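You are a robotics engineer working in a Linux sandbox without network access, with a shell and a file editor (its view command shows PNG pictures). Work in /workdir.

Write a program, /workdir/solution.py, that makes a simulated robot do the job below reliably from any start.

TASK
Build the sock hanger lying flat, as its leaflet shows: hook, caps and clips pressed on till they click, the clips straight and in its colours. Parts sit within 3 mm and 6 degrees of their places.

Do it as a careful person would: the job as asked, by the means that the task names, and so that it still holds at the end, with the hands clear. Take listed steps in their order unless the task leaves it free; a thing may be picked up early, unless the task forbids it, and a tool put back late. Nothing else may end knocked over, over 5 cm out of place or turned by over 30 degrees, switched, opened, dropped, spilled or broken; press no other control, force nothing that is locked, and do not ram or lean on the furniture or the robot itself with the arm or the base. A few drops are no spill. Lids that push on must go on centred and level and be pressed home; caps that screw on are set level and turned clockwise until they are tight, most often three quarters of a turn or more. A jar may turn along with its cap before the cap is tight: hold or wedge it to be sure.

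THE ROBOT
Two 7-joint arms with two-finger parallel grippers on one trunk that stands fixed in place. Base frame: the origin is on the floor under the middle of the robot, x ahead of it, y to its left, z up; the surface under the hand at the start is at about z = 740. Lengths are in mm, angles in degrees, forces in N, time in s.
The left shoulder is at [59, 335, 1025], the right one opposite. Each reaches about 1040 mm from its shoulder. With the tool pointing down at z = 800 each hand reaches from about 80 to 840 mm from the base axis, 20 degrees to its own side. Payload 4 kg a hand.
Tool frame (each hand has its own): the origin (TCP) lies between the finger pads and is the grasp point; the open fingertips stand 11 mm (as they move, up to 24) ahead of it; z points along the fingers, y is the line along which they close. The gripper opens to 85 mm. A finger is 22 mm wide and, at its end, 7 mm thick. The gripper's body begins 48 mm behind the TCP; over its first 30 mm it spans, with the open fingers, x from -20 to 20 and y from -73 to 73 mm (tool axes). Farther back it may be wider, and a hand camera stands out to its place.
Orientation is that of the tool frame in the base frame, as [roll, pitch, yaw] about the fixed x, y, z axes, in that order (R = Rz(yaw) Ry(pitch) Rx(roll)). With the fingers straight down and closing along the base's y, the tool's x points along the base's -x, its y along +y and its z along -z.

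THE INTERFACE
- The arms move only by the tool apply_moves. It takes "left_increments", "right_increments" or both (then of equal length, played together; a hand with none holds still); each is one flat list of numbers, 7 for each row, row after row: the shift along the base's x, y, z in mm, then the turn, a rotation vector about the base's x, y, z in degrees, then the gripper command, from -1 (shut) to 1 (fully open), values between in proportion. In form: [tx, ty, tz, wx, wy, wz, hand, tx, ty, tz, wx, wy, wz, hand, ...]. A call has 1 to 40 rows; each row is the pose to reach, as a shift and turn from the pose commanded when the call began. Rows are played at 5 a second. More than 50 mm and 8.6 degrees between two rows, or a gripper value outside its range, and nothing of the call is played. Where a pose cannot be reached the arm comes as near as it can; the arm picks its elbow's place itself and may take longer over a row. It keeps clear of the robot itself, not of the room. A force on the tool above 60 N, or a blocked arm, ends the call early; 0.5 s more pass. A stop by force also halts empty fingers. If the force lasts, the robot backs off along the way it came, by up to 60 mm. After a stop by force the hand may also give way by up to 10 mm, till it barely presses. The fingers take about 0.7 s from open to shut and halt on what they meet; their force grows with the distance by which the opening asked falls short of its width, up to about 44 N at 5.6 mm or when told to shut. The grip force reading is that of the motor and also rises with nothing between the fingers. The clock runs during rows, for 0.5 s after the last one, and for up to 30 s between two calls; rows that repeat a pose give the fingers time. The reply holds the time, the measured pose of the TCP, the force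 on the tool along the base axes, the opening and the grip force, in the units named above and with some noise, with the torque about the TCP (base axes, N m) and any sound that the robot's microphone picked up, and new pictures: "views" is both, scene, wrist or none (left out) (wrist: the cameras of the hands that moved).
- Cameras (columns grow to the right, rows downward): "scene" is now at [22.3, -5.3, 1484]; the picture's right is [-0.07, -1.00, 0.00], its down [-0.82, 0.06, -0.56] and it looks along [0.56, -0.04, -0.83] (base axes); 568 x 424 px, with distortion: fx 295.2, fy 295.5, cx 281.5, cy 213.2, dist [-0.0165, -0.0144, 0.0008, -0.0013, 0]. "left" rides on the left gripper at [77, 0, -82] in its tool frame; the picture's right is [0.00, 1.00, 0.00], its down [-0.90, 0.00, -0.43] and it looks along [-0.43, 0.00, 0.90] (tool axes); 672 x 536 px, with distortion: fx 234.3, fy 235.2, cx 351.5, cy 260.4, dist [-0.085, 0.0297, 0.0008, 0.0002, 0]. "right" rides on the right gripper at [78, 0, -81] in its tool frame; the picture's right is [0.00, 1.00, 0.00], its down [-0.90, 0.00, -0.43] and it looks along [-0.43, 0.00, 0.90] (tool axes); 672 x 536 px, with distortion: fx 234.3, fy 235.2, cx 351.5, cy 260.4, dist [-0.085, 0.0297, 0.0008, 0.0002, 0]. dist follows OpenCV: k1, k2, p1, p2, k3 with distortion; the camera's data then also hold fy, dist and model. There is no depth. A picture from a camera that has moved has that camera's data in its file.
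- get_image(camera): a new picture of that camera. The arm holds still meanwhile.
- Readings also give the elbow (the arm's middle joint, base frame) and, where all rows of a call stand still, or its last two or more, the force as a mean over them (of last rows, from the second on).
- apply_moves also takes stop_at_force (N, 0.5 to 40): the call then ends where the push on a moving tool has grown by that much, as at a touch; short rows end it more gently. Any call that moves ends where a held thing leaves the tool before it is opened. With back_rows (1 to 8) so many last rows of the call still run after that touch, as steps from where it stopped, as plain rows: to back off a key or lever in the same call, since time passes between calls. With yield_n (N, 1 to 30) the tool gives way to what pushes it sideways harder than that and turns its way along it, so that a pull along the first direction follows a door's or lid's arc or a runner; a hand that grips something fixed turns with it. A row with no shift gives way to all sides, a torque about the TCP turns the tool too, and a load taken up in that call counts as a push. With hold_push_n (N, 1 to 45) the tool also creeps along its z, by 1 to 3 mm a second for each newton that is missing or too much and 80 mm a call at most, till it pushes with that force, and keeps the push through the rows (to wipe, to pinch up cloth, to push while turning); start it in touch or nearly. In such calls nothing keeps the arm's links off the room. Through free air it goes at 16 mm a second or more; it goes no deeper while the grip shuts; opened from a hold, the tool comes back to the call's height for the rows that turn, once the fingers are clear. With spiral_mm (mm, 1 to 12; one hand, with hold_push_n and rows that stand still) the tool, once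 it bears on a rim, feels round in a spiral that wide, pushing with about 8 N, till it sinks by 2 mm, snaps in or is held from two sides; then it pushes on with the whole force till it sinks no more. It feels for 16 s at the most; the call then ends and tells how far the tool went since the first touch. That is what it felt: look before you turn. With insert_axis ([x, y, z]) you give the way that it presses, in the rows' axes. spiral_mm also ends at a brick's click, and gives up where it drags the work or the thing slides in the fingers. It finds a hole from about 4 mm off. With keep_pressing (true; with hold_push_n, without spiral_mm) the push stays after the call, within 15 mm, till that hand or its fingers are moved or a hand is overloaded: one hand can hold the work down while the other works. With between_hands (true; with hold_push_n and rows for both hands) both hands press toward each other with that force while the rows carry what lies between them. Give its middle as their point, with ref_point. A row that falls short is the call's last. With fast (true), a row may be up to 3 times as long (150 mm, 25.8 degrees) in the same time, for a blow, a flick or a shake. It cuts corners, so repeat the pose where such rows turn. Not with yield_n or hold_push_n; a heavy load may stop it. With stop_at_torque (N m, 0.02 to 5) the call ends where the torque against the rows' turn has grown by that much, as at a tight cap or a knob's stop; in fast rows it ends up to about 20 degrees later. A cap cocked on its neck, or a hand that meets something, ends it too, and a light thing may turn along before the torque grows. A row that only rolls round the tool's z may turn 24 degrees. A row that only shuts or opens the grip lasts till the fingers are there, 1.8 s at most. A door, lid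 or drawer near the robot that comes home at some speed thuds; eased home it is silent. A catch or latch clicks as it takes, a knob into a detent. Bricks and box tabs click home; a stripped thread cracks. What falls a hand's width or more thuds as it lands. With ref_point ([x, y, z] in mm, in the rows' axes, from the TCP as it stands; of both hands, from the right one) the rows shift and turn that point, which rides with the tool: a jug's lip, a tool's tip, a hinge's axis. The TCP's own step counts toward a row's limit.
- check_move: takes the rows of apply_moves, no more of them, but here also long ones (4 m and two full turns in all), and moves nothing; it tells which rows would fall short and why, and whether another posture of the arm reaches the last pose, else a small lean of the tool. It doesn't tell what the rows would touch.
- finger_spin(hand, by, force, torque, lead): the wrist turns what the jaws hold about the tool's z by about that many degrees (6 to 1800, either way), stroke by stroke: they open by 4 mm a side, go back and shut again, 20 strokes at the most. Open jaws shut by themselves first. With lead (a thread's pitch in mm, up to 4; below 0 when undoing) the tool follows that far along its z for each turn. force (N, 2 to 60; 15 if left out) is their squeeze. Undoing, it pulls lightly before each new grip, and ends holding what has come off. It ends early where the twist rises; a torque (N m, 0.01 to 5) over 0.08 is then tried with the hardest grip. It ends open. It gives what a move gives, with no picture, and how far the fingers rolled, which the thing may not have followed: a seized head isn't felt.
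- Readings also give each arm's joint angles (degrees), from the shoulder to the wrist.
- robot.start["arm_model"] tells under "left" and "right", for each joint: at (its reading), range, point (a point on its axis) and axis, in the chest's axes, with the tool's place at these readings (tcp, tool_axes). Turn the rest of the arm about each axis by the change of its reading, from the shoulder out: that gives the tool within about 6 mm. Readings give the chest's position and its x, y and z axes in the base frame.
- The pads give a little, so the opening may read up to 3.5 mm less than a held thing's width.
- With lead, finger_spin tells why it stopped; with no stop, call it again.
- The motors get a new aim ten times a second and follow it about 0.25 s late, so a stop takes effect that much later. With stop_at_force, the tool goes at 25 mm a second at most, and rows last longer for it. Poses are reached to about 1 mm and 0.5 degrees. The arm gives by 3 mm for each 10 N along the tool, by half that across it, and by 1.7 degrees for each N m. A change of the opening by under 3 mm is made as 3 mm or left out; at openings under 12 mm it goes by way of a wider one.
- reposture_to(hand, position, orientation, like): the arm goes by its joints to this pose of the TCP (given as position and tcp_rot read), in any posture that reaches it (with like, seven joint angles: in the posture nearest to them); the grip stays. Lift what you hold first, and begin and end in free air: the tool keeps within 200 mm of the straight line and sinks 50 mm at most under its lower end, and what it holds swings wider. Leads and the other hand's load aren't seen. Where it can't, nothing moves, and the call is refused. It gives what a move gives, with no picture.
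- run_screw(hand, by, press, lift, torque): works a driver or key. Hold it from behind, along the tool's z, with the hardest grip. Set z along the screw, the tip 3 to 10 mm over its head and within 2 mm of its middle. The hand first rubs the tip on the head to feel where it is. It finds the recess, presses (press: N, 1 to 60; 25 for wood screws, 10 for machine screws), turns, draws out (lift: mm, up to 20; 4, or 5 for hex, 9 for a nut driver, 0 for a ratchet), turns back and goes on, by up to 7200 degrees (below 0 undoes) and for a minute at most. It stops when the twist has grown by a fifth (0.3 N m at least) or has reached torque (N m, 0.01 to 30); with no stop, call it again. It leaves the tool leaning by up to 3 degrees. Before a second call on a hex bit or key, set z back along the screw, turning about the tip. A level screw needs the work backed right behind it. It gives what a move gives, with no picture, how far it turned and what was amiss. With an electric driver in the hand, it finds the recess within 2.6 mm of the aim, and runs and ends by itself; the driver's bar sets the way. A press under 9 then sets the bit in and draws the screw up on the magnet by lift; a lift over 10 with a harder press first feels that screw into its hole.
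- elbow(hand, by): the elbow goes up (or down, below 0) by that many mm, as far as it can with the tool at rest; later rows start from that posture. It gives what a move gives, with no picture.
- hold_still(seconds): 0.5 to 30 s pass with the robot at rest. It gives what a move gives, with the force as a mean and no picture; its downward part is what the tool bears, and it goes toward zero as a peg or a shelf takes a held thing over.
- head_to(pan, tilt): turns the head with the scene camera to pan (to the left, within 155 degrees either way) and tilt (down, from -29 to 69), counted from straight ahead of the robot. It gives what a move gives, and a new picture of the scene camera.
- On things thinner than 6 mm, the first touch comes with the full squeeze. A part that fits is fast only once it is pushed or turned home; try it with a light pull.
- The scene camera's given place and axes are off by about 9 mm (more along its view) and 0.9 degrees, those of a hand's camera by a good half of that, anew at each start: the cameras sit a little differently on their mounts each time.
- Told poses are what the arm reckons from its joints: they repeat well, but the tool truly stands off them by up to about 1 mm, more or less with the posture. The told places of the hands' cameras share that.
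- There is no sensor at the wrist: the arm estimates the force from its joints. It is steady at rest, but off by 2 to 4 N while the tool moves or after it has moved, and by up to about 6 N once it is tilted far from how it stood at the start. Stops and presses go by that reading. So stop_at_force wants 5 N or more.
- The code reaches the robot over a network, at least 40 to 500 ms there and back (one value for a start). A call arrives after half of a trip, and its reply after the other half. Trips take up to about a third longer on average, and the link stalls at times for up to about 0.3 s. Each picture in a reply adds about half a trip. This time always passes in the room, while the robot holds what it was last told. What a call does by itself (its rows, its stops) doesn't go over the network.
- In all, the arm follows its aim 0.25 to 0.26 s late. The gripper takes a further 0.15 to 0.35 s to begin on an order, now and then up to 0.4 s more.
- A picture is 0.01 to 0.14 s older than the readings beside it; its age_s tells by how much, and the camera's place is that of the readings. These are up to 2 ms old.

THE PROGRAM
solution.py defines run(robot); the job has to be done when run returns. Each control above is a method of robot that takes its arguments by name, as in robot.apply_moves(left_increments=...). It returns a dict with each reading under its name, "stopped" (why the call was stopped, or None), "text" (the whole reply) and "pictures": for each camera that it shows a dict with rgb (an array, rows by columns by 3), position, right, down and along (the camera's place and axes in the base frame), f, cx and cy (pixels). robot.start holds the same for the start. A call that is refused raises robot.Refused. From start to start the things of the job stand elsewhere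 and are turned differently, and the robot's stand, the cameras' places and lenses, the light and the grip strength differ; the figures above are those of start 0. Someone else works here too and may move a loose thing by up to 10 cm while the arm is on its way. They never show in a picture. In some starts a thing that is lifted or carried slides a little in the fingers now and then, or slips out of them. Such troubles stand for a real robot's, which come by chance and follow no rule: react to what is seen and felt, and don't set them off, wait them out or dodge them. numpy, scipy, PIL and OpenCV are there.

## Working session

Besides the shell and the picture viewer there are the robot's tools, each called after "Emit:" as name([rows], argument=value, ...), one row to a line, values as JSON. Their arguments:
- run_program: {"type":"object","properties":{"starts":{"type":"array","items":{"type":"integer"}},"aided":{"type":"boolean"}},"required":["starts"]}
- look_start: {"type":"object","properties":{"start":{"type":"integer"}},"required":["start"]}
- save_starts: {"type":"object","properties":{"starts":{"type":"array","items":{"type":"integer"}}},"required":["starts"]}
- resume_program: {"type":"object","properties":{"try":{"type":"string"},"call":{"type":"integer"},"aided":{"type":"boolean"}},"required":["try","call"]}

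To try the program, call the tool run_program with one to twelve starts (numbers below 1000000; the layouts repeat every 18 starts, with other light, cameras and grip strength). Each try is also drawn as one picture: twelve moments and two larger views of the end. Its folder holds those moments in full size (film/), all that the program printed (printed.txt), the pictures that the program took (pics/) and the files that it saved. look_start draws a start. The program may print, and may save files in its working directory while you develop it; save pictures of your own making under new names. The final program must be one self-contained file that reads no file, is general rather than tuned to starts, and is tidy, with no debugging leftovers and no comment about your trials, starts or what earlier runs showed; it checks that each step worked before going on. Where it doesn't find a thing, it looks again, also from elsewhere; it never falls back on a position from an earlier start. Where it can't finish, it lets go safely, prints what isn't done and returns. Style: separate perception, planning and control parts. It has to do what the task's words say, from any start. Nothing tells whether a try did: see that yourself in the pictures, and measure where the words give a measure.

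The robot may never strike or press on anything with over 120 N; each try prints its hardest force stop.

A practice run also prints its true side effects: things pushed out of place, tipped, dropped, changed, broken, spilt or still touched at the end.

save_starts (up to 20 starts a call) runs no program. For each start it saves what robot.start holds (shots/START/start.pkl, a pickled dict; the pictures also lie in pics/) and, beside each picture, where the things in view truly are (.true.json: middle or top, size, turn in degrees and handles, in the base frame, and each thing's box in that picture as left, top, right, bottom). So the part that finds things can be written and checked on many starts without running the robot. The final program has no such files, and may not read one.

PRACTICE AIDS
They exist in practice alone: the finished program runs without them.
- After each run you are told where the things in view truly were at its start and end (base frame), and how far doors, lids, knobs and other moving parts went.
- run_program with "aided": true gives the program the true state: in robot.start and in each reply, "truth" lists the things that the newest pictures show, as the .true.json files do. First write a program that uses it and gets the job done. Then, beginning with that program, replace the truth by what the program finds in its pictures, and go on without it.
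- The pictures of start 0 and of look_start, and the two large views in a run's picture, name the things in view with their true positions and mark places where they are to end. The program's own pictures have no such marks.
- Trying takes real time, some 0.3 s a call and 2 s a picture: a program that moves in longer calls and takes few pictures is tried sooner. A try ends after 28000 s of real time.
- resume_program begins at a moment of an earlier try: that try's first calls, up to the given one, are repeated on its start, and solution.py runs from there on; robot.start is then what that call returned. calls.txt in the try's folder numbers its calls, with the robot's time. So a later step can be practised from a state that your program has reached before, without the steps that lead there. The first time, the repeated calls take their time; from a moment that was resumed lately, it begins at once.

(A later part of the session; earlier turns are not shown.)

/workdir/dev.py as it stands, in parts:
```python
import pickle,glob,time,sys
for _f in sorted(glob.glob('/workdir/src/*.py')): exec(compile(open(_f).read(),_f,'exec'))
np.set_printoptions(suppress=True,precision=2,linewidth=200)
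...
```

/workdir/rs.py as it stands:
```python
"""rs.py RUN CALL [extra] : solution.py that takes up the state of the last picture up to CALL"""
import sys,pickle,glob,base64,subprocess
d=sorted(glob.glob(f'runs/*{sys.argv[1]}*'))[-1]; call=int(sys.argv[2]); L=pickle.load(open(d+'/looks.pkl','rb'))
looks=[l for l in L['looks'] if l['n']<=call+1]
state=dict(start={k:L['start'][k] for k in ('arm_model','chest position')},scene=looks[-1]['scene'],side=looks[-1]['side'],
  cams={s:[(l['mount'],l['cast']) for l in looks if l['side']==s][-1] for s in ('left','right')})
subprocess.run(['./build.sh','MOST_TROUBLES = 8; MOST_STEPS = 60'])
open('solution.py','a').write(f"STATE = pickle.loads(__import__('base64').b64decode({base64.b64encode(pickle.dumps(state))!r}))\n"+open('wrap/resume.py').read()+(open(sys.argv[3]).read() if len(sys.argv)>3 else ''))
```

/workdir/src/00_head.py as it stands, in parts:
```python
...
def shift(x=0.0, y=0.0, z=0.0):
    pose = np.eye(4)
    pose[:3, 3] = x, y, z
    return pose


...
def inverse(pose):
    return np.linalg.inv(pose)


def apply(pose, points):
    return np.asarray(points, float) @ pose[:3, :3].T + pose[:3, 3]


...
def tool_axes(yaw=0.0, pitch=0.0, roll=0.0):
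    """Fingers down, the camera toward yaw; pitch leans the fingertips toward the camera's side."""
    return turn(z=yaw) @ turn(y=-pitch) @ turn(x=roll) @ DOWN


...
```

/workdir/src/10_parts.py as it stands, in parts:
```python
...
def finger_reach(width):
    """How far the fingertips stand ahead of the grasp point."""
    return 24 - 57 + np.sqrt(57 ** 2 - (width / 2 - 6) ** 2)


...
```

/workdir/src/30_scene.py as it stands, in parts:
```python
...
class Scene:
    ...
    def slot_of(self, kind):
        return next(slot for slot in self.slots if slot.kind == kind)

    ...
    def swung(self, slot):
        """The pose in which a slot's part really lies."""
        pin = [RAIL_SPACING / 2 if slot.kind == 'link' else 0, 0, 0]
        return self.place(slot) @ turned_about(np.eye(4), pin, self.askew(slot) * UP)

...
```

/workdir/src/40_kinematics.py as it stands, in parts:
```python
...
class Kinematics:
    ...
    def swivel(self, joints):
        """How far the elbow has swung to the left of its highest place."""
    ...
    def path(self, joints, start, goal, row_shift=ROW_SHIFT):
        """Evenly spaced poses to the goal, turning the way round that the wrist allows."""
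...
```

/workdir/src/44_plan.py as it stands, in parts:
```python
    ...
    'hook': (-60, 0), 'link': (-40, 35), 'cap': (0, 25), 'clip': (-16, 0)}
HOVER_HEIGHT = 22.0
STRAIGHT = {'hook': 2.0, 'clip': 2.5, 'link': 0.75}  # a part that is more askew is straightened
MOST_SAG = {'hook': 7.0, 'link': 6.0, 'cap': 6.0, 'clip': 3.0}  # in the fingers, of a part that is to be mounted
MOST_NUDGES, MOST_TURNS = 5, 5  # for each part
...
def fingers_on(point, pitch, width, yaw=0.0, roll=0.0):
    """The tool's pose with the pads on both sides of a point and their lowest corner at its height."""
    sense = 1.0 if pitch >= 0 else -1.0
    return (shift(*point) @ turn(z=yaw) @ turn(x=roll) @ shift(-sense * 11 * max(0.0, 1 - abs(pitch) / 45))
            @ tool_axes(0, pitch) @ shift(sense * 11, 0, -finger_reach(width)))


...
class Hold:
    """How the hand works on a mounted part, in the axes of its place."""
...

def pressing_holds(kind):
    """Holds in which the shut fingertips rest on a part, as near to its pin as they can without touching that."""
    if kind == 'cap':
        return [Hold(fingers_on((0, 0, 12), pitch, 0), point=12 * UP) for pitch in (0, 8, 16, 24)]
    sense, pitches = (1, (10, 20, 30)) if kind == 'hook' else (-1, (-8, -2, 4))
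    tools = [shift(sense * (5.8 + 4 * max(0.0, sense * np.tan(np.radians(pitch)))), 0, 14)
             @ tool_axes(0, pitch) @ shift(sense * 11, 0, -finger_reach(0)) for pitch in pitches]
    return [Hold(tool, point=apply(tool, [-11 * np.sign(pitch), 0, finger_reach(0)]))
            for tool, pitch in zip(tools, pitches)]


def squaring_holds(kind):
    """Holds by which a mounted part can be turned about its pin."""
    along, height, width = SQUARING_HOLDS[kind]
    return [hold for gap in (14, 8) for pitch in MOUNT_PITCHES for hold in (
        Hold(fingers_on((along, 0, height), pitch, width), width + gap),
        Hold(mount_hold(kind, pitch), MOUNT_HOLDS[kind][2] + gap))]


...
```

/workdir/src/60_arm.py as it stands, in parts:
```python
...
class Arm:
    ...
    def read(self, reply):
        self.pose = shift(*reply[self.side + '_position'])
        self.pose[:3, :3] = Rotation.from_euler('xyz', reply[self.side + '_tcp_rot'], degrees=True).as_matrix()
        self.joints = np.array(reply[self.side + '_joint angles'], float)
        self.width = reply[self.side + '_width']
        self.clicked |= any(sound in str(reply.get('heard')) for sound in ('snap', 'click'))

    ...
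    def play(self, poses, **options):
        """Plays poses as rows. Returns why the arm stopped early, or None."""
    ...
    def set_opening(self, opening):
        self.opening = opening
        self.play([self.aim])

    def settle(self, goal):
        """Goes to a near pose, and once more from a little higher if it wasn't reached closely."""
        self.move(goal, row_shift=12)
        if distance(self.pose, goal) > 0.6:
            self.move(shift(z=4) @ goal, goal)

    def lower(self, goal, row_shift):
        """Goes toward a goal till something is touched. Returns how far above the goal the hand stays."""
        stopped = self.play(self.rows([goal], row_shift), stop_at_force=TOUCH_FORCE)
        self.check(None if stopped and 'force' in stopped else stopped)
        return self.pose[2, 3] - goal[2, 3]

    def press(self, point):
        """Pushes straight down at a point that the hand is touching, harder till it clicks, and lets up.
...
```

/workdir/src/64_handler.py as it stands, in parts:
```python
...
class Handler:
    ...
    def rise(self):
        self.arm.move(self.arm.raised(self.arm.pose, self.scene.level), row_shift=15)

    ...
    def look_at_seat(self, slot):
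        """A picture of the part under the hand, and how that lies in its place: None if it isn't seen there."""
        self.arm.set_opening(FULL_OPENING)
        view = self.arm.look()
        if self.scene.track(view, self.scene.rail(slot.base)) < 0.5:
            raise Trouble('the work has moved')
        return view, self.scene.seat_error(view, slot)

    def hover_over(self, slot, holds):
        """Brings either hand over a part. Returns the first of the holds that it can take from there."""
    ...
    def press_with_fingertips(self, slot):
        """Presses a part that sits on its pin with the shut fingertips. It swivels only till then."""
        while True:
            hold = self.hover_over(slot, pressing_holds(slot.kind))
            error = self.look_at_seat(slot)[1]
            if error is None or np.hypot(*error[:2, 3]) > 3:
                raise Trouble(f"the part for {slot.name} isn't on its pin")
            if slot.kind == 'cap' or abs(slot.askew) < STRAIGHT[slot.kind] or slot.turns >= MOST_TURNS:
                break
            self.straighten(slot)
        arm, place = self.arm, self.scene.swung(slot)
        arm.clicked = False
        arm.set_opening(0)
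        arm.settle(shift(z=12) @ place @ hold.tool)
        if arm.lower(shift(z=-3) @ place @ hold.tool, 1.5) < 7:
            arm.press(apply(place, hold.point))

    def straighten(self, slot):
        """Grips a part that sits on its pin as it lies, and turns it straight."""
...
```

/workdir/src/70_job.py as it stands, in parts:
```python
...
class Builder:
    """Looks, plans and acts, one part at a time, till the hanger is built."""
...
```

Emit:
resume_program(try="043_start80", call=102, aided=true)

```text
start 80: the program ran to its end; ended at 192 s after 1 calls; force stops 0; side effects: sh hook is still touched; picture: runs/045_start80/film.png
truly, at the start (base frame, mm): white hanger frame middle [615.0, 85.0, 760.0], turned -90.0 degrees; teal hanger bar middle [429.0, 85.0, 760.0], turned -90.0 degrees; grey hanger link middle [715.0, 518.0, 755.0], turned -49.0 degrees; grey hanger link middle [889.0, -176.0, 746.0], turned 50.0 degrees; teal hanger hook middle [739.0, -117.0, 754.0], turned -5.0 degrees; black press cap middle [705.0, 324.0, 755.0], turned -147.0 degrees; black press cap middle [621.0, 492.0, 755.0], turned 2.0 degrees; black press cap middle [661.0, -201.0, 755.0], turned -111.0 degrees; black press cap middle [618.0, -281.0, 755.0], turned 113.0 degrees; red hanger clip middle [527.0, 458.0, 756.0], turned 101.0 degrees; yellow hanger clip middle [417.0, -115.0, 756.0], turned 111.0 degrees; blue hanger clip middle [393.0, 304.0, 757.0], turned -84.0 degrees; blue hanger clip middle [530.0, -265.0, 756.0], turned 33.0 degrees; yellow hanger clip middle [450.0, -381.0, 749.0], turned -2.0 degrees; red hanger clip middle [408.0, 538.0, 747.0], turned -80.0 degrees; blue hanger clip middle [543.0, -162.0, 756.0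], turned 125.0 degrees
truly, at the end (base frame, mm): white hanger frame middle [616.0, 87.0, 761.0], turned -90.0 degrees; teal hanger bar middle [430.0, 85.0, 760.0], turned -90.0 degrees; grey hanger link middle [715.0, 518.0, 755.0], turned -49.0 degrees; grey hanger link middle [889.0, -176.0, 746.0], turned 50.0 degrees; teal hanger hook middle [673.0, 91.0, 756.0], turned -84.0 degrees; black press cap middle [705.0, 324.0, 755.0], turned -147.0 degrees; black press cap middle [621.0, 492.0, 755.0], turned 2.0 degrees; black press cap middle [661.0, -201.0, 755.0], turned -111.0 degrees; black press cap middle [618.0, -281.0, 755.0], turned 113.0 degrees; red hanger clip middle [527.0, 458.0, 756.0], turned 102.0 degrees; yellow hanger clip middle [417.0, -115.0, 756.0], turned 111.0 degrees; blue hanger clip middle [392.0, 304.0, 757.0], turned -84.0 degrees; blue hanger clip middle [530.0, -265.0, 756.0], turned 33.0 degrees; red hanger clip middle [408.0, 538.0, 747.0], turned -80.0 degrees; blue hanger clip middle [543.0, -162.0, 756.0], turned 125.0 degrees; red hanger clip middle [676.0, -47.0, 756.0], turned -90.0 degrees
{'name': 'white hanger frame', 'centre': [616.0, 87.0, 761.0], 'size': [320.0, 69.0, 23.0], 'yaw': -90.0, 'tilt': 0, 'foot_top_z': [749.0, 772.0]}
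{'name': 'teal hanger hook', 'centre': [673.0, 91.0, 756.0], 'size': [52.0, 85.0, 14.0], 'yaw': -84.0, 'tilt': 1, 'foot_top_z': [749.0, 764.0]}
```

```bash
cd /workdir && cp src/44_plan.py /tmp/44_old.py && python3 - <<'E'
import sys; sys.path.insert(0,'/workdir'); from ed import *
s=open(P).read(); a=s.index('def pressing_holds'); b=s.index('def squaring_holds')
old=s[a:b]
open('tx/old_holds.py','w').write(old)
new='''def pressing_holds(kind):
    """Holds in which the fingertips rest on a part: shut on a cap, else astride the pin, so that it can't swivel."""
    if kind == 'cap':
        return [Hold(fingers_on((0, 0, 12), pitch, 0), point=12 * UP) for pitch in (0, 8, 16, 24)]
    sense, pitches = (1, (10, 20, 30)) if kind == 'hook' else (-1, (-8, -2, 4))
    tools = [shift(sense * (3.3 + 4 * max(0.0, sense * np.tan(np.radians(pitch)))), 0, 14)
             @ tool_axes(0, pitch) @ shift(sense * 11, 0, -finger_reach(ASTRIDE)) for pitch in pitches]
    return [Hold(tool, ASTRIDE, apply(tool, [-11 * np.sign(pitch), 0, finger_reach(ASTRIDE)]))
            for tool, pitch in zip(tools, pitches)]


'''
open(P,'w').write(s[:a]+new+s[b:])
sub(P,"HOVER_HEIGHT = 22.0\n","HOVER_HEIGHT = 22.0\nASTRIDE = 7.0  # the opening at which the fingertips bear on both sides of an eye\n")
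sub(H,"""        arm.clicked = False
        arm.set_opening(0)
""","""        arm.clicked = False
        arm.set_opening(hold.opening)
""")
sub(H,"with the shut fingertips. It swivels only till then.","with the fingertips. It swivels only till then.")
E
cat > tx/hook.py <<'E'
# repeated light presses with a sideways shift, then the real one
def build(self):
    h, sc = self.handler, self.scene; slot = sc.slot_of('hook')
    part = next(p for p in sc.loose if p.kind == 'hook'); part.slot = slot
    for holds, name in ((OLD('hook'), 'old'), (pressing_holds('hook'), 'new')):
        for dy in (1.2, -1.2, 1.2, -1.2, 0):
            hold = h.hover_over(slot, holds); h.look_at_seat(slot); before = slot.askew
            arm, place = h.arm, sc.swung(slot); f0 = sc.frame.pose
            arm.set_opening(hold.opening); arm.settle(shift(z=12) @ place @ hold.tool)
            gap = arm.lower(shift(z=-3) @ place @ hold.tool, 1.5)
            arm.play([shift(0, dy) @ arm.aim] * 8, hold_push_n=18, insert_axis=[0, 0, -1]); w = arm.width
            arm.play([arm.aim] * 8, hold_push_n=2, insert_axis=[0, 0, -1])
            h.rise(); h.look_at_seat(slot)
            print(name, dy, f'gap {gap:.1f} w {w} turn {slot.askew - before:.1f} frame', (inverse(f0) @ sc.frame.pose)[:2, 3], arm.clicked)
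    before = slot.askew; h.press_with_fingertips(slot); h.rise(); h.look_at_seat(slot); print('final', before, slot.askew, h.arm.clicked)
Builder.build = build
Builder.undone = lambda self: []
E
sed 's/def pressing_holds/def OLD/' tx/old_holds.py >> tx/hook.py; python3 rs.py 043_start80 97 tx/hook.py
```

```text
2837 solution.py
```

Emit:
resume_program(try="043_start80", call=97)

```text
start 80: the program ran to its end; ended at 345 s after 113 calls; force stops 0; side effects: none; picture: runs/046_start80/film.png
truly, at the start (base frame, mm): white hanger frame middle [615.0, 85.0, 760.0], turned -90.0 degrees; teal hanger bar middle [429.0, 85.0, 760.0], turned -90.0 degrees; grey hanger link middle [715.0, 518.0, 755.0], turned -49.0 degrees; grey hanger link middle [889.0, -176.0, 746.0], turned 50.0 degrees; teal hanger hook middle [739.0, -117.0, 754.0], turned -5.0 degrees; black press cap middle [705.0, 324.0, 755.0], turned -147.0 degrees; black press cap middle [621.0, 492.0, 755.0], turned 2.0 degrees; black press cap middle [661.0, -201.0, 755.0], turned -111.0 degrees; black press cap middle [618.0, -281.0, 755.0], turned 113.0 degrees; red hanger clip middle [527.0, 458.0, 756.0], turned 101.0 degrees; yellow hanger clip middle [417.0, -115.0, 756.0], turned 111.0 degrees; blue hanger clip middle [393.0, 304.0, 757.0], turned -84.0 degrees; blue hanger clip middle [530.0, -265.0, 756.0], turned 33.0 degrees; yellow hanger clip middle [450.0, -381.0, 749.0], turned -2.0 degrees; red hanger clip middle [408.0, 538.0, 747.0], turned -80.0 degrees; blue hanger clip middle [543.0, -162.0, 756.0], turned 125.0 degrees
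truly, at the end (base frame, mm): white hanger frame middle [623.0, 93.0, 760.0], turned -91.0 degrees; teal hanger bar middle [430.0, 85.0, 760.0], turned -90.0 degrees; grey hanger link middle [715.0, 518.0, 755.0], turned -49.0 degrees; grey hanger link middle [889.0, -176.0, 746.0], turned 50.0 degrees; teal hanger hook middle [669.0, 112.0, 763.0], turned -45.0 degrees; black press cap middle [705.0, 324.0, 755.0], turned -147.0 degrees; black press cap middle [621.0, 492.0, 755.0], turned 2.0 degrees; black press cap middle [661.0, -201.0, 755.0], turned -111.0 degrees; black press cap middle [618.0, -281.0, 755.0], turned 113.0 degrees; red hanger clip middle [527.0, 458.0, 756.0], turned 102.0 degrees; yellow hanger clip middle [417.0, -115.0, 756.0], turned 111.0 degrees; blue hanger clip middle [392.0, 304.0, 757.0], turned -84.0 degrees; blue hanger clip middle [530.0, -264.0, 756.0], turned 33.0 degrees; yellow hanger clip middle [450.0, -381.0, 749.0], turned -2.0 degrees; red hanger clip middle [408.0, 538.0, 747.0], turned -80.0 degrees; blue hanger clip middle [543.0, -162.0, 756.0], turned 125.0 degrees
old 1.2 gap 4.4 w 0.0 turn 0.5 frame [1.28 2.57] False
old -1.2 gap 4.3 w 0.0 turn 1.3 frame [0.65 0.61] False
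old 1.2 gap 4.2 w 0.0 turn 1.5 frame [1.77 1.78] False
old -1.2 gap 4.2 w 0.0 turn -0.6 frame [0.46 0.64] False
old 0 gap 4.4 w 0.0 turn 3.0 frame [-1.1   2.04] False
new 1.2 gap 4.1 w 7.6 turn 2.3 frame [0.05 0.31] False
new -1.2 gap 4.3 w 8.0 turn 0.4 frame [-1.45 -1.07] False
new 1.2 gap 4.1 w 12.4 turn -0.0 frame [-3.07 -0.11] False
new -1.2 gap 11.3 w 7.2 turn 4.8 frame [6.26 1.42] False
Stopped: the right arm was stopped: stopped in row 2 (right hand): the held thing left the tool; the commanded pose is now the measured one
The sock hanger is built.
```

```bash
cd /workdir && cp /tmp/44_old.py src/44_plan.py && python3 - <<'E'
import sys; sys.path.insert(0,'/workdir'); from ed import *
sub(H,"""        arm.clicked = False
        arm.set_opening(hold.opening)
""","""        arm.clicked = False
        arm.set_opening(0)
""")
sub(H,"with the fingertips. It swivels only till then.","with the shut fingertips. It swivels only till then.")
E
cat > tx/hook.py <<'E'
PRESS_FORCES = (27,)
def build(self):
    h, sc = self.handler, self.scene; slot = sc.slot_of('hook')
    part = next(p for p in sc.loose if p.kind == 'hook'); part.slot = slot
    res = {}
    for rep in range(7):
        for x, pitch in ((6.5, 10), (10, 10), (6.2, 4), (16.5, 10)):
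            tool = shift(x, 0, 14) @ tool_axes(0, pitch) @ shift(11, 0, -finger_reach(0))
            hold = Hold(tool, point=np.array([x, 0, 14.0]))
            if abs(slot.askew) > 8: h.straighten(slot)
            h.hover_over(slot, [hold]); h.look_at_seat(slot); before = slot.askew
            arm, place = h.arm, sc.swung(slot); f0 = sc.frame.pose
            arm.set_opening(0); arm.settle(shift(z=12) @ place @ hold.tool)
            gap = arm.lower(shift(z=-3) @ place @ hold.tool, 1.5)
            arm.press(apply(place, hold.point))
            h.rise(); h.look_at_seat(slot)
            res.setdefault((x, pitch), []).append((slot.askew - before, *(inverse(f0) @ sc.frame.pose)[:2, 3]))
            if arm.clicked: break
        if arm.clicked: print('clicked'); break
    for k, v in res.items(): print(k, np.array(v).T.round(1).tolist())
Builder.build = build
Builder.undone = lambda self: []
E
python3 rs.py 043_start80 97 tx/hook.py
```

```text
2836 solution.py
```

Emit:
resume_program(try="043_start80", call=97)

```text
start 80: the program ran to its end; ended at 630 s after 314 calls; force stops 0; side effects: none; picture: runs/047_start80/film.png
truly, at the start (base frame, mm): white hanger frame middle [615.0, 85.0, 760.0], turned -90.0 degrees; teal hanger bar middle [429.0, 85.0, 760.0], turned -90.0 degrees; grey hanger link middle [715.0, 518.0, 755.0], turned -49.0 degrees; grey hanger link middle [889.0, -176.0, 746.0], turned 50.0 degrees; teal hanger hook middle [739.0, -117.0, 754.0], turned -5.0 degrees; black press cap middle [705.0, 324.0, 755.0], turned -147.0 degrees; black press cap middle [621.0, 492.0, 755.0], turned 2.0 degrees; black press cap middle [661.0, -201.0, 755.0], turned -111.0 degrees; black press cap middle [618.0, -281.0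, 755.0], turned 113.0 degrees; red hanger clip middle [527.0, 458.0, 756.0], turned 101.0 degrees; yellow hanger clip middle [417.0, -115.0, 756.0], turned 111.0 degrees; blue hanger clip middle [393.0, 304.0, 757.0], turned -84.0 degrees; blue hanger clip middle [530.0, -265.0, 756.0], turned 33.0 degrees; yellow hanger clip middle [450.0, -381.0, 749.0], turned -2.0 degrees; red hanger clip middle [408.0, 538.0, 747.0], turned -80.0 degrees; blue hanger clip middle [543.0, -162.0, 756.0], turned 125.0 degrees
truly, at the end (base frame, mm): white hanger frame middle [618.0, 89.0, 760.0], turned -90.0 degrees; teal hanger bar middle [430.0, 85.0, 760.0], turned -90.0 degrees; grey hanger link middle [715.0, 518.0, 755.0], turned -49.0 degrees; grey hanger link middle [889.0, -176.0, 746.0], turned 50.0 degrees; teal hanger hook middle [676.0, 94.0, 757.0], turned -82.0 degrees; black press cap middle [705.0, 324.0, 755.0], turned -147.0 degrees; black press cap middle [621.0, 492.0, 755.0], turned 2.0 degrees; black press cap middle [661.0, -201.0, 755.0], turned -111.0 degrees; black press cap middle [618.0, -281.0, 755.0], turned 113.0 degrees; red hanger clip middle [527.0, 458.0, 756.0], turned 102.0 degrees; yellow hanger clip middle [417.0, -115.0, 756.0], turned 111.0 degrees; blue hanger clip middle [391.0, 304.0, 756.0], turned -84.0 degrees; blue hanger clip middle [530.0, -264.0, 756.0], turned 33.0 degrees; yellow hanger clip middle [450.0, -381.0, 749.0], turned -2.0 degrees; red hanger clip middle [408.0, 538.0, 747.0], turned -80.0 degrees; blue hanger clip middle [543.0, -162.0, 756.0], turned 125.0 degrees
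(6.5, 10) [[2.2, 2.5, 0.6, 0.4, 0.4, -0.2, 0.3], [-0.3, 0.6, -0.1, 0.3, 0.1, 0.1, 0.4], [-0.0, 1.3, 0.1, 0.1, 0.3, 0.0, 0.2]]
(10, 10) [[-0.6, -0.3, -0.0, -1.3, 0.3, -0.3, -0.7], [0.2, -0.2, 0.0, -0.1, -0.0, 0.1, 0.1], [-0.2, 0.1, 0.2, -0.0, -0.1, -0.3, 0.3]]
(6.2, 4) [[0.1, -0.1, 0.5, 1.1, 0.1, 0.2, 0.0], [0.1, 0.2, 0.2, 0.2, -0.1, 0.0, -0.0], [-0.1, 0.1, -0.1, -0.2, 0.2, -0.0, -0.0]]
(16.5, 10) [[0.3, 0.2, -0.8, 2.6, 0.0, -0.3, 0.1], [0.4, -0.1, 0.0, 0.1, -0.1, 0.3, 0.3], [-0.1, 0.1, 0.9, 0.8, 0.0, 0.2, -0.3]]
The sock hanger is built.
```

```bash
cd /workdir && wc -l src/*.py && cat src/44_plan.py && cat build.sh
```

```text
    94 src/00_head.py
   200 src/10_parts.py
   257 src/20_view.py
   149 src/24_layout.py
   289 src/26_find.py
   210 src/30_scene.py
   234 src/40_kinematics.py
   522 src/44_plan.py
   166 src/60_arm.py
   179 src/62_scout.py
   285 src/64_handler.py
   149 src/70_job.py
  2734 total


# ======================================================================================
# Planning: grasps, and which part goes where next
# ======================================================================================

FINGER_THICKNESS = 7.0
FINGER = np.array([[x, y, -back] for x in np.linspace(-11, 11, 9)
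                   for y, back in ((0, 0), (3.5, 0), (7.5, 0), (7.5, 9), (9, 18), (19, 31), (30, 45))])
BODY = np.array([[x, y, z] for x in (-20, 0, 20) for y, z in ((0, -47), (40, -47), (40, -24), (58, -55), (75, -85))]
                + [[x, y, z] for x, z in ((55, -82), (100, -66), (110, -90)) for y in (0, 24)], float)
CARRY_HEIGHT = 42.0  # of anything's lowest point above the board
RELEASE_GAP = 9.0  # by how much the fingers open to let go
MOUNT_PITCHES = (12, 20, 4, -6, 28)
MOUNT_HOLDS = {  # how far along a part it is held for mounting, how high the fingertips are and how wide it is there
    'hook': (0.0, 7.3, 15.0), 'link': (0.0, 2.5, 12.0), 'cap': (0.0, 2.0, 16.0), 'clip': (-22.0, 2.7, 18.6)}
SQUARING_HOLDS = {'hook': (52.0, 4.0, 51.6), 'link': (0.0, 2.5, 12.0), 'clip': (-52.0, 4.0, 15.5)}
STATIONS = {  # where else it can be held, across its length
    'frame': [(0, -22), (0, 22)], 'bar': [(0, 0), (0, -46), (0, 46), (0, -93), (0, 93)], 'hook': [(0, 0), (52, 0)],
    'link': [(0, 0), (12, 0), (-12, 0)], 'clip': [(-24, 0), (-44, 0), (-58, 0)], 'cap': [(0, 0)]}
HOVERS = {  # where a held part waits beside its seat, so that the camera sees both: ahead and outward
    'hook': (-60, 0), 'link': (-40, 35), 'cap': (0, 25), 'clip': (-16, 0)}
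HOVER_HEIGHT = 22.0
STRAIGHT = {'hook': 2.0, 'clip': 2.5, 'link': 0.75}  # a part that is more askew is straightened
MOST_SAG = {'hook': 7.0, 'link': 6.0, 'cap': 6.0, 'clip': 3.0}  # in the fingers, of a part that is to be mounted
MOST_NUDGES, MOST_TURNS = 5, 5  # for each part
REMOVAL_HEIGHT = 80.0  # the hanger is lifted so high that what leans on it slips off
GRASP_PITCHES = (8, -4, 20, -16, 32, -28, 42)  # a leaning hand reaches farther
GRASP_ROLLS = ((0, 2.0), (10, 1.0), (15, 1.0), (19, 1.0), (24, 1.0), (0, 0.3))  # each with the fingertips' clearance
GRASP_GAPS = ((13, 13), (8, 8), (5, 5), (3, 13), (13, 3), (3, 3))  # between a part and the fingers as they come down
SNUG_GAP = 6.0  # the least that they add up to


@lru_cache(maxsize=200)
def hand_points(width, opening, margin=0.0):
    """Points on the hand's underside while its fingers go from one opening to another."""
    half = np.vstack([FINGER * [1 + margin / 11, 1, 1] + [0, gap / 2, finger_reach(gap)]
                      for gap in np.linspace(width, opening + 2 * margin, 4)] + [BODY])
    return np.vstack([half, half * [1, -1, 1]])


def headroom(relief, tool, points):
    points = apply(tool, points)
    return float((points[:, 2] - relief.at(points)).min())


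def fingers_on(point, pitch, width, yaw=0.0, roll=0.0):
    """The tool's pose with the pads on both sides of a point and their lowest corner at its height."""
    sense = 1.0 if pitch >= 0 else -1.0
    return (shift(*point) @ turn(z=yaw) @ turn(x=roll) @ shift(-sense * 11 * max(0.0, 1 - abs(pitch) / 45))
            @ tool_axes(0, pitch) @ shift(sense * 11, 0, -finger_reach(width)))


def mount_hold(kind, pitch):
    """The tool's pose in the axes of a part that it is to mount."""
    along, height, width = MOUNT_HOLDS[kind]
    tool = fingers_on((along, 0, height), pitch, width)
    if kind == 'clip':  # as near to the eye as the rail lets the fingers come
        tool = shift(-RAIL_WIDTH / 2 - 1.7 - apply(tool, [11, 0, finger_reach(width)])[0]) @ tool
    return tool


def hover_pose(slot, place):
    ahead, outward = HOVERS[slot.kind]
    return place @ shift(ahead, outward * np.sign(slot.seat[1, 3]), HOVER_HEIGHT)


@dataclass
class Hold:
    """How the hand works on a mounted part, in the axes of its place."""
    tool: np.ndarray
    opening: float = 0.0
    point: np.ndarray = None  # where the fingertips bear


def pressing_holds(kind):
    """Holds in which the shut fingertips rest on a part, as near to its pin as they can without touching that."""
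    if kind == 'cap':
        return [Hold(fingers_on((0, 0, 12), pitch, 0), point=12 * UP) for pitch in (0, 8, 16, 24)]
    sense, pitches = (1, (10, 20, 30)) if kind == 'hook' else (-1, (-8, -2, 4))
    tools = [shift(sense * (5.8 + 4 * max(0.0, sense * np.tan(np.radians(pitch)))), 0, 14)
             @ tool_axes(0, pitch) @ shift(sense * 11, 0, -finger_reach(0)) for pitch in pitches]
    return [Hold(tool, point=apply(tool, [-11 * np.sign(pitch), 0, finger_reach(0)]))
            for tool, pitch in zip(tools, pitches)]


def squaring_holds(kind):
    """Holds by which a mounted part can be turned about its pin."""
    along, height, width = SQUARING_HOLDS[kind]
    return [hold for gap in (14, 8) for pitch in MOUNT_PITCHES for hold in (
        Hold(fingers_on((along, 0, height), pitch, width), width + gap),
        Hold(mount_hold(kind, pitch), MOUNT_HOLDS[kind][2] + gap))]


def sits_well(error):
    """Whether a part lies within what the job allows."""
    return error is not None and np.hypot(*error[:2, 3]) < 3 and abs(heading(error)) < 6


def nearer_side(point):
    return 'left' if point[1] > 0 else 'right'


def both_sides(first):
    return sorted(SIDES, key=lambda side: side != first)


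def first_of(plans):
    return next(filter(None, plans), None)


class PinSearch:
    """Where to try next for a pin that was missed: the likeliest place that no touch has ruled out."""
    STEP, SCATTER, CAPTURE = 0.1, 1.1, 0.9

    def __init__(self):
        self.offsets = TopView((0, 0, 0), (4, 4), self.STEP).points
        self.odds = np.exp(-np.linalg.norm(self.offsets, axis=2) / self.SCATTER)

    def next_offset(self):
        odds = cv2.GaussianBlur(self.odds, (0, 0), 0.6 * self.CAPTURE / self.STEP)
        return self.offsets[np.unravel_index(np.argmax(odds), odds.shape)]

    def missed(self, offset):
        self.odds *= 0.02 + ramp(np.linalg.norm((self.offsets - offset)[..., :2], axis=2), self.CAPTURE, 0.6)


def alike_poses(part):
    """The poses in which a part would look as it does."""
    turns = range(0, 360, 360 if part.rest == 1 else {'cap': 30, 'link': 180}.get(part.kind, 360))
    axis = part.lean[:3, 2]
    return sorted((turned_about(part.pose, part.middle, axis * angle) for angle in turns),
                  key=lambda pose: abs(replace(part, pose=pose).yaw))


def squared(pose, point, across):
    """A part's pose after the jaws have turned its nearest axis onto the line along which they close."""
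    cosines = across @ pose[:3, :3]
    nearest = np.argmax(np.abs(cosines))
    twist = np.cross(pose[:3, nearest] * np.sign(cosines[nearest]), across)
    return turned_about(pose, point, np.degrees(twist / np.sinc(np.arcsin(min(1.0, np.linalg.norm(twist))) / np.pi)))


@dataclass
class Handling:
    """How a part is held to be laid down again."""
    attitude: np.ndarray  # in which it is let go
    rest: int  # in which it then lands
    stations: list
    leans: list  # the hand's yaw against the part, and its pitch
    height: float = -2.0  # of the fingertips above the part's underside, at least
    gap: float = RELEASE_GAP
    roll: float = 0.0  # of the hand, to either side
    clearance: float = 2.0  # under the fingertips

    def landing(self, kind, pose, level):
        """The pose in which a part comes to lie: it falls about its lowest corner."""
        foot = HULLS[kind][np.argmin(apply(pose, HULLS[kind])[:, 2])]
        flat = lying(kind, self.rest, 0, 0, heading(pose @ inverse(self.attitude)), level)
        return shift(*(apply(pose, foot) - apply(flat, foot))[:2]) @ flat


def either_way(pitches):
    return [(yaw, pitch) for pitch in pitches for yaw in (0, 180)]


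def carrying(part):
    """Moves a part as it lies."""
    return Handling(RESTS[part.kind][part.rest], part.rest, STATIONS[part.kind], either_way(GRASP_PITCHES))


def rolling(axis, stations, height):
    """Rolls a long part off its side, as far as lets its edge meet the board just before the lower finger."""
    lean = np.degrees(np.arctan2(FINGER_THICKNESS, height)) + 3
    return Handling(turn(*lean * np.array(axis)), 0, stations, either_way((0, 14, -14)), height, gap=6.0)


def upending(sense, station):
    """Swings a part that lies upside down over its eye, and stands it on that, leaning the right way."""
    leans = [(90 - 90 * sense, pitch) for pitch in (58, 50, 66)]
    return Handling(turn(y=65 * sense), 0, [station], leans, gap=2 * RELEASE_GAP)


TIPPINGS = {  # for each rest but the upright one
    ('cap', 1): Handling(turn(y=14), 0, STATIONS['cap'], [(0, -26), (180, 50)]),
    ('cap', 2): Handling(turn(y=104), 1, STATIONS['cap'], [(0, -26), (180, 50)]),
    ('bar', 1): rolling((0, 1, 0), STATIONS['bar'], 11.0),
    ('bar', 2): rolling((0, -1, 0), STATIONS['bar'], 11.0),
    ('bar', 3): replace(rolling((0, 1, 0), STATIONS['bar'][1:], 11.0), height=-2.0, roll=20, clearance=1.0),
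    ('link', 1): rolling((1, 0, 0), STATIONS['link'], 8.5),
    ('clip', 1): rolling((1, 0, 0), [(-46, 0), (-54, 0)], 10.5),
    ('clip', 2): rolling((-1, 0, 0), [(-46, 0), (-54, 0)], 10.5),
    ('clip', 3): upending(1, (-56, 0)),
    ('link', 2): upending(1, (-12, 0)),
    ('hook', 1): upending(-1, (52, 0))}


def next_hold(part):
    """About how the hand will come for a part."""
    if part.rest == 0 and part.kind in MOUNT_HOLDS:
        return part.pose @ mount_hold(part.kind, MOUNT_PITCHES[0])
    handling = TIPPINGS[part.kind, part.rest] if part.rest else carrying(part)
    flip, pitch = handling.leans[0]
    point = apply(part.pose, [*handling.stations[0], MIDDLES[part.kind][2]])
    return fingers_on(point, pitch, 16, part.yaw + flip + (90 if part.kind in FACES else 0))


@dataclass
class Grasp:
    part: Part
    tool: np.ndarray
    grip: np.ndarray  # the part's pose in the tool frame once the jaws have shut
    width: float
    opening: float
    handling: Handling

    def holds(self, width):
        """Whether shut fingers that stand so wide apart have the part between them."""
        return width > max(3.0, self.width / 2 - 2)

    @property
    def sink(self):
        """How much higher the hand has to stay till its fingers are nearly shut, if one hangs lower."""
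        return (self.opening - self.width - SNUG_GAP) / 2 * abs(self.tool[2, 1])


@dataclass
class Plan:
    side: str
    grasp: Grasp
    slot: Slot = None  # where the part is mounted
    target: np.ndarray = None  # or else its pose when it is let go

    @property
    def part(self):
        return self.grasp.part

    @property
    def tool(self):
        return self.grasp.tool


@dataclass
class Nudge:
    """A plan to slide a part along under the shut fingertips."""
    side: str
    part: Part
    tool: np.ndarray
    stroke: np.ndarray


@dataclass
class Removal:
    """A plan to lift the capped hanger by its bar, and to set it down at another site."""
    side: str
    grasp: Grasp
    motion: np.ndarray


def mount_grasps(part, pitch, relief):
    """Grasps from which an upright part can go straight onto its pin."""
    width = MOUNT_HOLDS[part.kind][2]
    for pose in alike_poses(part):
        pose = lying(part.kind, 0, *part.middle[:2], heading(pose), part.middle[2] - MIDDLES[part.kind][2])
        tool = pose @ mount_hold(part.kind, pitch)
        for gap in (16, 10, SNUG_GAP):
            if headroom(relief, tool, hand_points(width, width + gap, 1.5)) > 1.2:
                yield Grasp(part, tool, inverse(tool) @ pose, width, width + gap, carrying(part))
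                break


def any_grasps(part, relief, handling):
    """All grasps by which a part can be handled so, the best first."""
    kind, rolls, rated = part.kind, {handling.roll, -handling.roll}, []
    for pose, (rank, station) in itertools.product(alike_poses(part), enumerate(handling.stations)):
        yaw = replace(part, pose=pose).yaw + (90 if kind in FACES else 0)
        axes = shift(*apply(pose, [*station, MIDDLES[kind][2]])) @ turn(z=yaw)
        points = apply(inverse(axes) @ pose, CLOUDS[kind])
        points = points[(np.abs(points[:, 0]) < 10) & (np.abs(points[:, 1]) < 28)]
        width = float(np.ptp(points[:, 1]))
        middle = apply(axes, [0, (points[:, 1].min() + points[:, 1].max()) / 2, 0])
        bottom, top = axes[2, 3] + points[:, 2].min(), axes[2, 3] + points[:, 2].max()
        for (order, (flip, pitch)), lean in itertools.product(enumerate(handling.leans), rolls):
            centred = fingers_on((*middle[:2], 0), pitch, width, yaw + flip, lean)
            slant, held = abs(centred[2, 1]) / 2, squared(pose, middle, centred[:3, 1])
            for left, right in GRASP_GAPS:
                tool = shift(*axes[:3, 1] * (left - right) / 2) @ centred
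                room = min(headroom(relief, tool, hand_points(width, width + gap, 1.5)) + slant * (gap - SNUG_GAP)
                           for gap in (left + right, SNUG_GAP))
                height = max(handling.clearance - room, bottom + handling.height)
                if top - height < max(3.5, 2 + slant * width):
                    continue
                grasp = Grasp(part, shift(z=height) @ tool, inverse(shift(z=height) @ centred) @ held,
                              width, width + left + right, handling)
                drop = apply(let_go_at(grasp, handling.attitude, 0.0), HULLS[kind])[:, 2].min()
                if drop < 8:
                    rated.append((4 * max(0.0, 7 - top + height) + 15 / left + 15 / right + rank + order / 4 + drop
                                  + abs(wrap(yaw + flip)) / 90, grasp))
    return [grasp for _, grasp in sorted(rated, key=lambda pair: pair[0])]


def lies_sideways(tool):
    """Whether one finger is under what the hand holds."""
    return abs(tool[2, 1]) > 0.5


def let_go_at(grasp, pose, level):
    """A held part's pose, raised or lowered till it or the hand just meets a level.

    The fingers need room to open, unless one lies under the part: that one stays down, and only the other gives way.
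    """
    tool = pose @ inverse(grasp.grip)
    gap, room = (0, 0) if lies_sideways(tool) else (grasp.handling.gap, 1)
    hand = apply(tool, hand_points(grasp.width, grasp.width + gap))
    return shift(z=level - min(apply(pose, HULLS[grasp.part.kind])[:, 2].min(), hand[:, 2].min() - room)) @ pose


class Planner:
    """Chooses the next part, the arm and the grasp, and where the part goes."""
    PLACE_TOLERANCE = {'frame': (12.0, 4.0), 'bar': (3.0, 0.8)}

    def __init__(self, scene, reaches):
        self.scene, self.reaches = scene, reaches
        self.site = None  # to which the frame is to go, with all that is on it

    def in_place(self, rail, slack=1.0):
        """Whether the frame or the bar lies well enough for the next step."""
        offset = self.scene.offset(rail)
        far, askew = slack * np.array(self.PLACE_TOLERANCE[rail.kind])
        return rail.rest == 0 and np.hypot(*offset[:2, 3]) < far and abs(heading(offset)) < askew

    def strayed_rails(self):
        """The frame or the bar if it has left its place before a link holds them together."""
        return [rail for rail in self.scene.rails if not self.scene.linked and not self.in_place(rail, 2.5)]

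    def link_to_turn(self, slack):
        """The link by which the bar is to be brought square, or None. The one that has swung outward has more room."""
        scene = self.scene
        links = [slot for slot in scene.slots if slot.kind == 'link' and not scene.lacks('link')
                 and slot.turns < MOST_TURNS and abs(scene.askew(slot)) > slack * STRAIGHT['link']]
        return min(links, key=lambda slot: (slot.turns // 2, scene.askew(slot) * slot.seat[1, 3]), default=None)

    def resting_place(self, grasp, side):
        """Where to lay a held part down, out of the way if that can be."""
        for keep_free in ([] if grasp.part.kind in FACES else self.scene.planned(self.site), []):
            target = self.free_spot(grasp, side, keep_free)
            if target is not None:
                return target
        raise Trouble(f'there is no room for the {grasp.part.name}')

    def loose_in_turn(self):
        return sorted(self.scene.loose, key=lambda part: (part.failures, part not in self.scene.fresh))

    def next_plan(self, slots, side):
        """What to do next toward filling the slots, or None if no part for them is known or can be taken."""
        scene, sides, loose = self.scene, both_sides(side), self.loose_in_turn()
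        plan = self.make_room(sides)
        if plan:
            return plan
        pairs = [(part, slot) for part in loose for slot in slots if part.name == f'{slot.colour} {slot.kind}']
        for _, equals in itertools.groupby(pairs, key=lambda pair: pair[0].failures):
            equals = sorted(equals, key=lambda pair: (
                pair[0] not in scene.fresh, nearer_side(pair[0].middle) != side,
                np.linalg.norm(pair[0].middle - place_of(scene.place(pair[1])))))
            plan = (first_of(self.direct(part, slot, sides) for part, slot in equals)
                    or first_of(self.by_way_of_the_board(part, slot) for part, slot in equals))
            if plan:
                return plan
        return first_of(self.nudge(part, sides) for part, _ in pairs)

    def make_room(self, sides):
        """A plan that clears the hanger's site, or else takes the hanger to a better one; None if there is no need."""
        scene, stuck = self.scene, []
        for _ in range(4):
            planned = scene.planned(self.site)
            zone = scene.relief(planned)
            intruders = [part for part in self.loose_in_turn() if self.intrudes(part, zone)]
            for part in intruders:
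                plan = self.transfer(part, sides, planned) or self.nudge(part, sides)
                if plan:
                    return plan
            if scene.lacks('cap') or not intruders and self.site is None and self.is_backed(zone):
                return None
            if not intruders and self.site is not None and (plan := self.removal(sides)):
                return plan
            stuck += intruders
            self.site = self.better_site(stuck)
        self.site = None
        return None

    def intrudes(self, part, zone):
        """Whether a part lies where the hanger is to be, and isn't about to go into it."""
        awaited = part.kind in FACES or part is self.scene.passed_on and self.site is None
        return not awaited and part.failures < 6 and zone.crowds(part)

    def is_backed(self, relief):
        """Whether the board lies under all the pins on which a clip is still to be pressed."""
        return all(relief.beyond_board(place_of(self.scene.place(slot))) < -8 for slot in self.scene.missing('clip'))

    def better_site(self, stuck):
        """A site on the board that is well away from the stuck parts, and from as many others as can be."""
        scene = self.scene
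        middle = scene.place(scene.slot_of('frame'))
        work, zone = scene.relief(scene.built()), scene.relief(scene.planned(middle))
        stuck = stuck + list(filter(work.crowds, scene.loose))

        def cost(aside):
            back = middle @ shift(0, -aside) @ inverse(middle)
            gaps = {part: zone.space(apply(back @ part.pose, CLOUDS[part.kind][::5])).min() for part in scene.loose}
            return (abs(aside) + 60 * sum(gap < ROOM_ROUND_WORK for gap in gaps.values())
                    + 30 * sum(max(0, 3 * ROOM_ROUND_WORK - gaps[part]) for part in stuck))

        return middle @ shift(0, min(range(-260, 261, 20), key=cost))

    def removal(self, sides):
        scene = self.scene
        motion = self.site @ inverse(scene.frame.pose)
        relief = scene.relief([part for part in scene.others(None) if part is not scene.bar])
        for grasp, side in itertools.product(any_grasps(scene.bar, relief, carrying(scene.bar))[:40], sides):
            if all(self.reaches[side].allows(tool, REMOVAL_HEIGHT) for tool in (grasp.tool, motion @ grasp.tool)):
                return Removal(side, grasp, motion)
        return None

    def direct(self, part, slot, sides):
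        """A plan that takes a part straight to its slot."""
        scene, place = self.scene, self.scene.place(slot)
        relief = scene.obstacles(part)
        if part.rest or part.hemmed_in:
            return None
        if slot.kind in FACES:
            for grasp, side in itertools.product(any_grasps(part, relief, carrying(part))[:40], sides):
                target = let_go_at(grasp, place, scene.level)
                if self.reaches[side].allows(grasp.tool) and self.reaches[side].allows(target @ inverse(grasp.grip)):
                    return Plan(side, grasp, target=target)
            return None
        uncertain = part.kind == 'link' and not relief.bears(part)
        if slope(part.lean) > 3 or uncertain or part.doubted:
            return None
        for pitches, side in itertools.product((MOUNT_PITCHES[:3], MOUNT_PITCHES[3:]), sides):
            reach = self.reaches[side]
            for pitch in pitches:
                hold = mount_hold(slot.kind, pitch)
                if reach.allows(place @ hold, 15) and reach.allows(hover_pose(slot, place) @ hold, 25):
                    for grasp in mount_grasps(part, pitch, relief):
                        if reach.allows(grasp.tool):
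                            return Plan(side, grasp, slot)
        return None

    def by_way_of_the_board(self, part, slot):
        """A plan that lays a part down where and how it is easier to take for its slot."""
        place = self.scene.place(slot)
        next_side = nearer_side(place_of(place))
        keep_free = [] if slot.kind == 'bar' else [Part(slot.kind, slot.colour, place)]
        return self.transfer(part, both_sides(next_side), keep_free, next_side)

    def nudge(self, part, sides):
        """A plan that slides a part to where the fingers have more room."""
        relief, points = self.scene.obstacles(part), apply(part.pose, CLOUDS[part.kind])
        shifts = TopView((0, 0, 0), (24, 24), 4).points.reshape(-1, 3)
        ways = points[::7] + np.array([0, 0.3, 0.6, 1.0])[:, None, None, None] * shifts[:, None]
        from_edge = relief.beyond_board(ways) * np.sign(relief.beyond_board(part.middle))
        spaces = np.clip(np.minimum(relief.space(ways), from_edge), 0, 14)
        blocked = (spaces[1:] == 0).mean(2).max(0) > (spaces[0] == 0).mean() + 0.03
        gains = (spaces[1:] - spaces[0]).mean((0, 2)) * ~blocked * relief.on_table(ways[-1]).all(1)
        if gains.max() < 1.5 or part.nudges >= MOST_NUDGES:
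            return None
        stroke, yaw = shifts[np.argmax(gains)], part.yaw + (90 if part.kind in FACES else 0)
        stations = np.roll(STATIONS[part.kind], part.nudges + 1, 0)
        for station, (flip, pitch), side in itertools.product(stations, either_way((0, 12, 24, -12, 36)), sides):
            x, y, _ = apply(part.pose, [*station, MIDDLES[part.kind][2]])
            top = points[np.hypot(*(points[:, :2] - (x, y)).T) < 12, 2].max()
            tool = fingers_on((x, y, top), pitch, 0, yaw + flip)
            if all(headroom(relief, pose, hand_points(0, 0)) > -1 and self.reaches[side].allows(pose)
                   for pose in (tool, shift(*stroke) @ tool)):
                return Nudge(side, part, tool, stroke)
        return None

    def transfer(self, part, sides, keep_free, next_side=None):
        if part.hemmed_in:
            return None
        relief = self.scene.obstacles(part)
        ways = [TIPPINGS[part.kind, part.rest]] if part.rest else []
        ways += [replace(carrying(part), roll=roll, clearance=clearance) for roll, clearance in GRASP_ROLLS]
        for handling in ways:
            grasps = any_grasps(part, relief, handling)
            for some, side in itertools.product((grasps[:12], grasps[12:]), sides):
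                for grasp in itertools.islice((grasp for grasp in some if self.reaches[side].allows(grasp.tool)), 6):
                    target = self.free_spot(grasp, side, keep_free, next_side)
                    if target is not None:
                        return Plan(side, grasp, target=target)
        return None

    def free_spot(self, grasp, side, keep_free, next_side=None):
        """The pose in which to let a held part go on the board, well within the reach of the arm that takes it next."""
        scene, part, handling, options = self.scene, grasp.part, grasp.handling, []
        giver, taker = self.reaches[side], self.reaches[next_side or side]
        standing, reserved = scene.obstacles(part), scene.obstacles(part, keep_free)
        spots = apply(scene.board, TopView((0, 0, 0), (156, 420), 12).points.reshape(-1, 3))
        spots = spots[reserved.space(spots) > 16]
        for yaw in heading(scene.board) + np.arange(-180, 180, 30):
            pose = let_go_at(grasp, turn(z=yaw) @ handling.attitude, 0.0)
            landed = replace(part, pose=handling.landing(part.kind, pose, 0.0), rest=handling.rest)
            pose, landed.pose = (shift(*-landed.middle[:2]) @ each for each in (pose, landed.pose))
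            tool, again = pose @ inverse(grasp.grip), next_hold(landed)
            footprint = spots[:, None] + apply(landed.pose, CLOUDS[part.kind][::40])
            hand = apply(tool, hand_points(grasp.width, grasp.width + handling.gap))
            hand = spots[:, None] + np.vstack([hand[hand[:, 2] < 30][::3], place_of(tool)])
            space = np.minimum(reserved.space(footprint).min(1), standing.space(hand).min(1) + 7)
            wrists = spots + apply(tool, WRIST_IN_TOOL)
            cost = (4 * np.maximum(0, 26 - space) + 0.5 * giver.strain(wrists)
                    + taker.strain(spots + apply(again, WRIST_IN_TOOL))
                    + 0.15 * abs(yaw) + 0.04 * np.linalg.norm(spots - part.middle, axis=1))
            usable = ((space > 12) & (standing.beyond_board(footprint).max(1) < -8)
                      & (giver.stretch(wrists) < Reach.LONGEST - 8))
            options += [(cost[i], shift(*spots[i]), pose, again)
                        for i in np.argsort(cost + 1e6 * ~usable)[[0, 8, 40, 120]] if usable[i]]
        options.sort(key=lambda option: option[0])
        for takers in ([taker], [giver], []):
            for _, spot, pose, again in options:
                if giver.allows(spot @ pose @ inverse(grasp.grip)) and all(arm.allows(spot @ again) for arm in takers):
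                    return spot @ pose
        return None
#!/bin/bash
# build.sh [final] [extra python lines]
cd /workdir
cat src/*.py > solution.py
if [ "$1" != final ]; then
  cat wrap/dev_wrap.py >> solution.py
  [ -n "$1" ] && printf '%s\n' "$1" >> solution.py
fi
python3 -c "import ast;ast.parse(open('solution.py').read())" && wc -l solution.py
```

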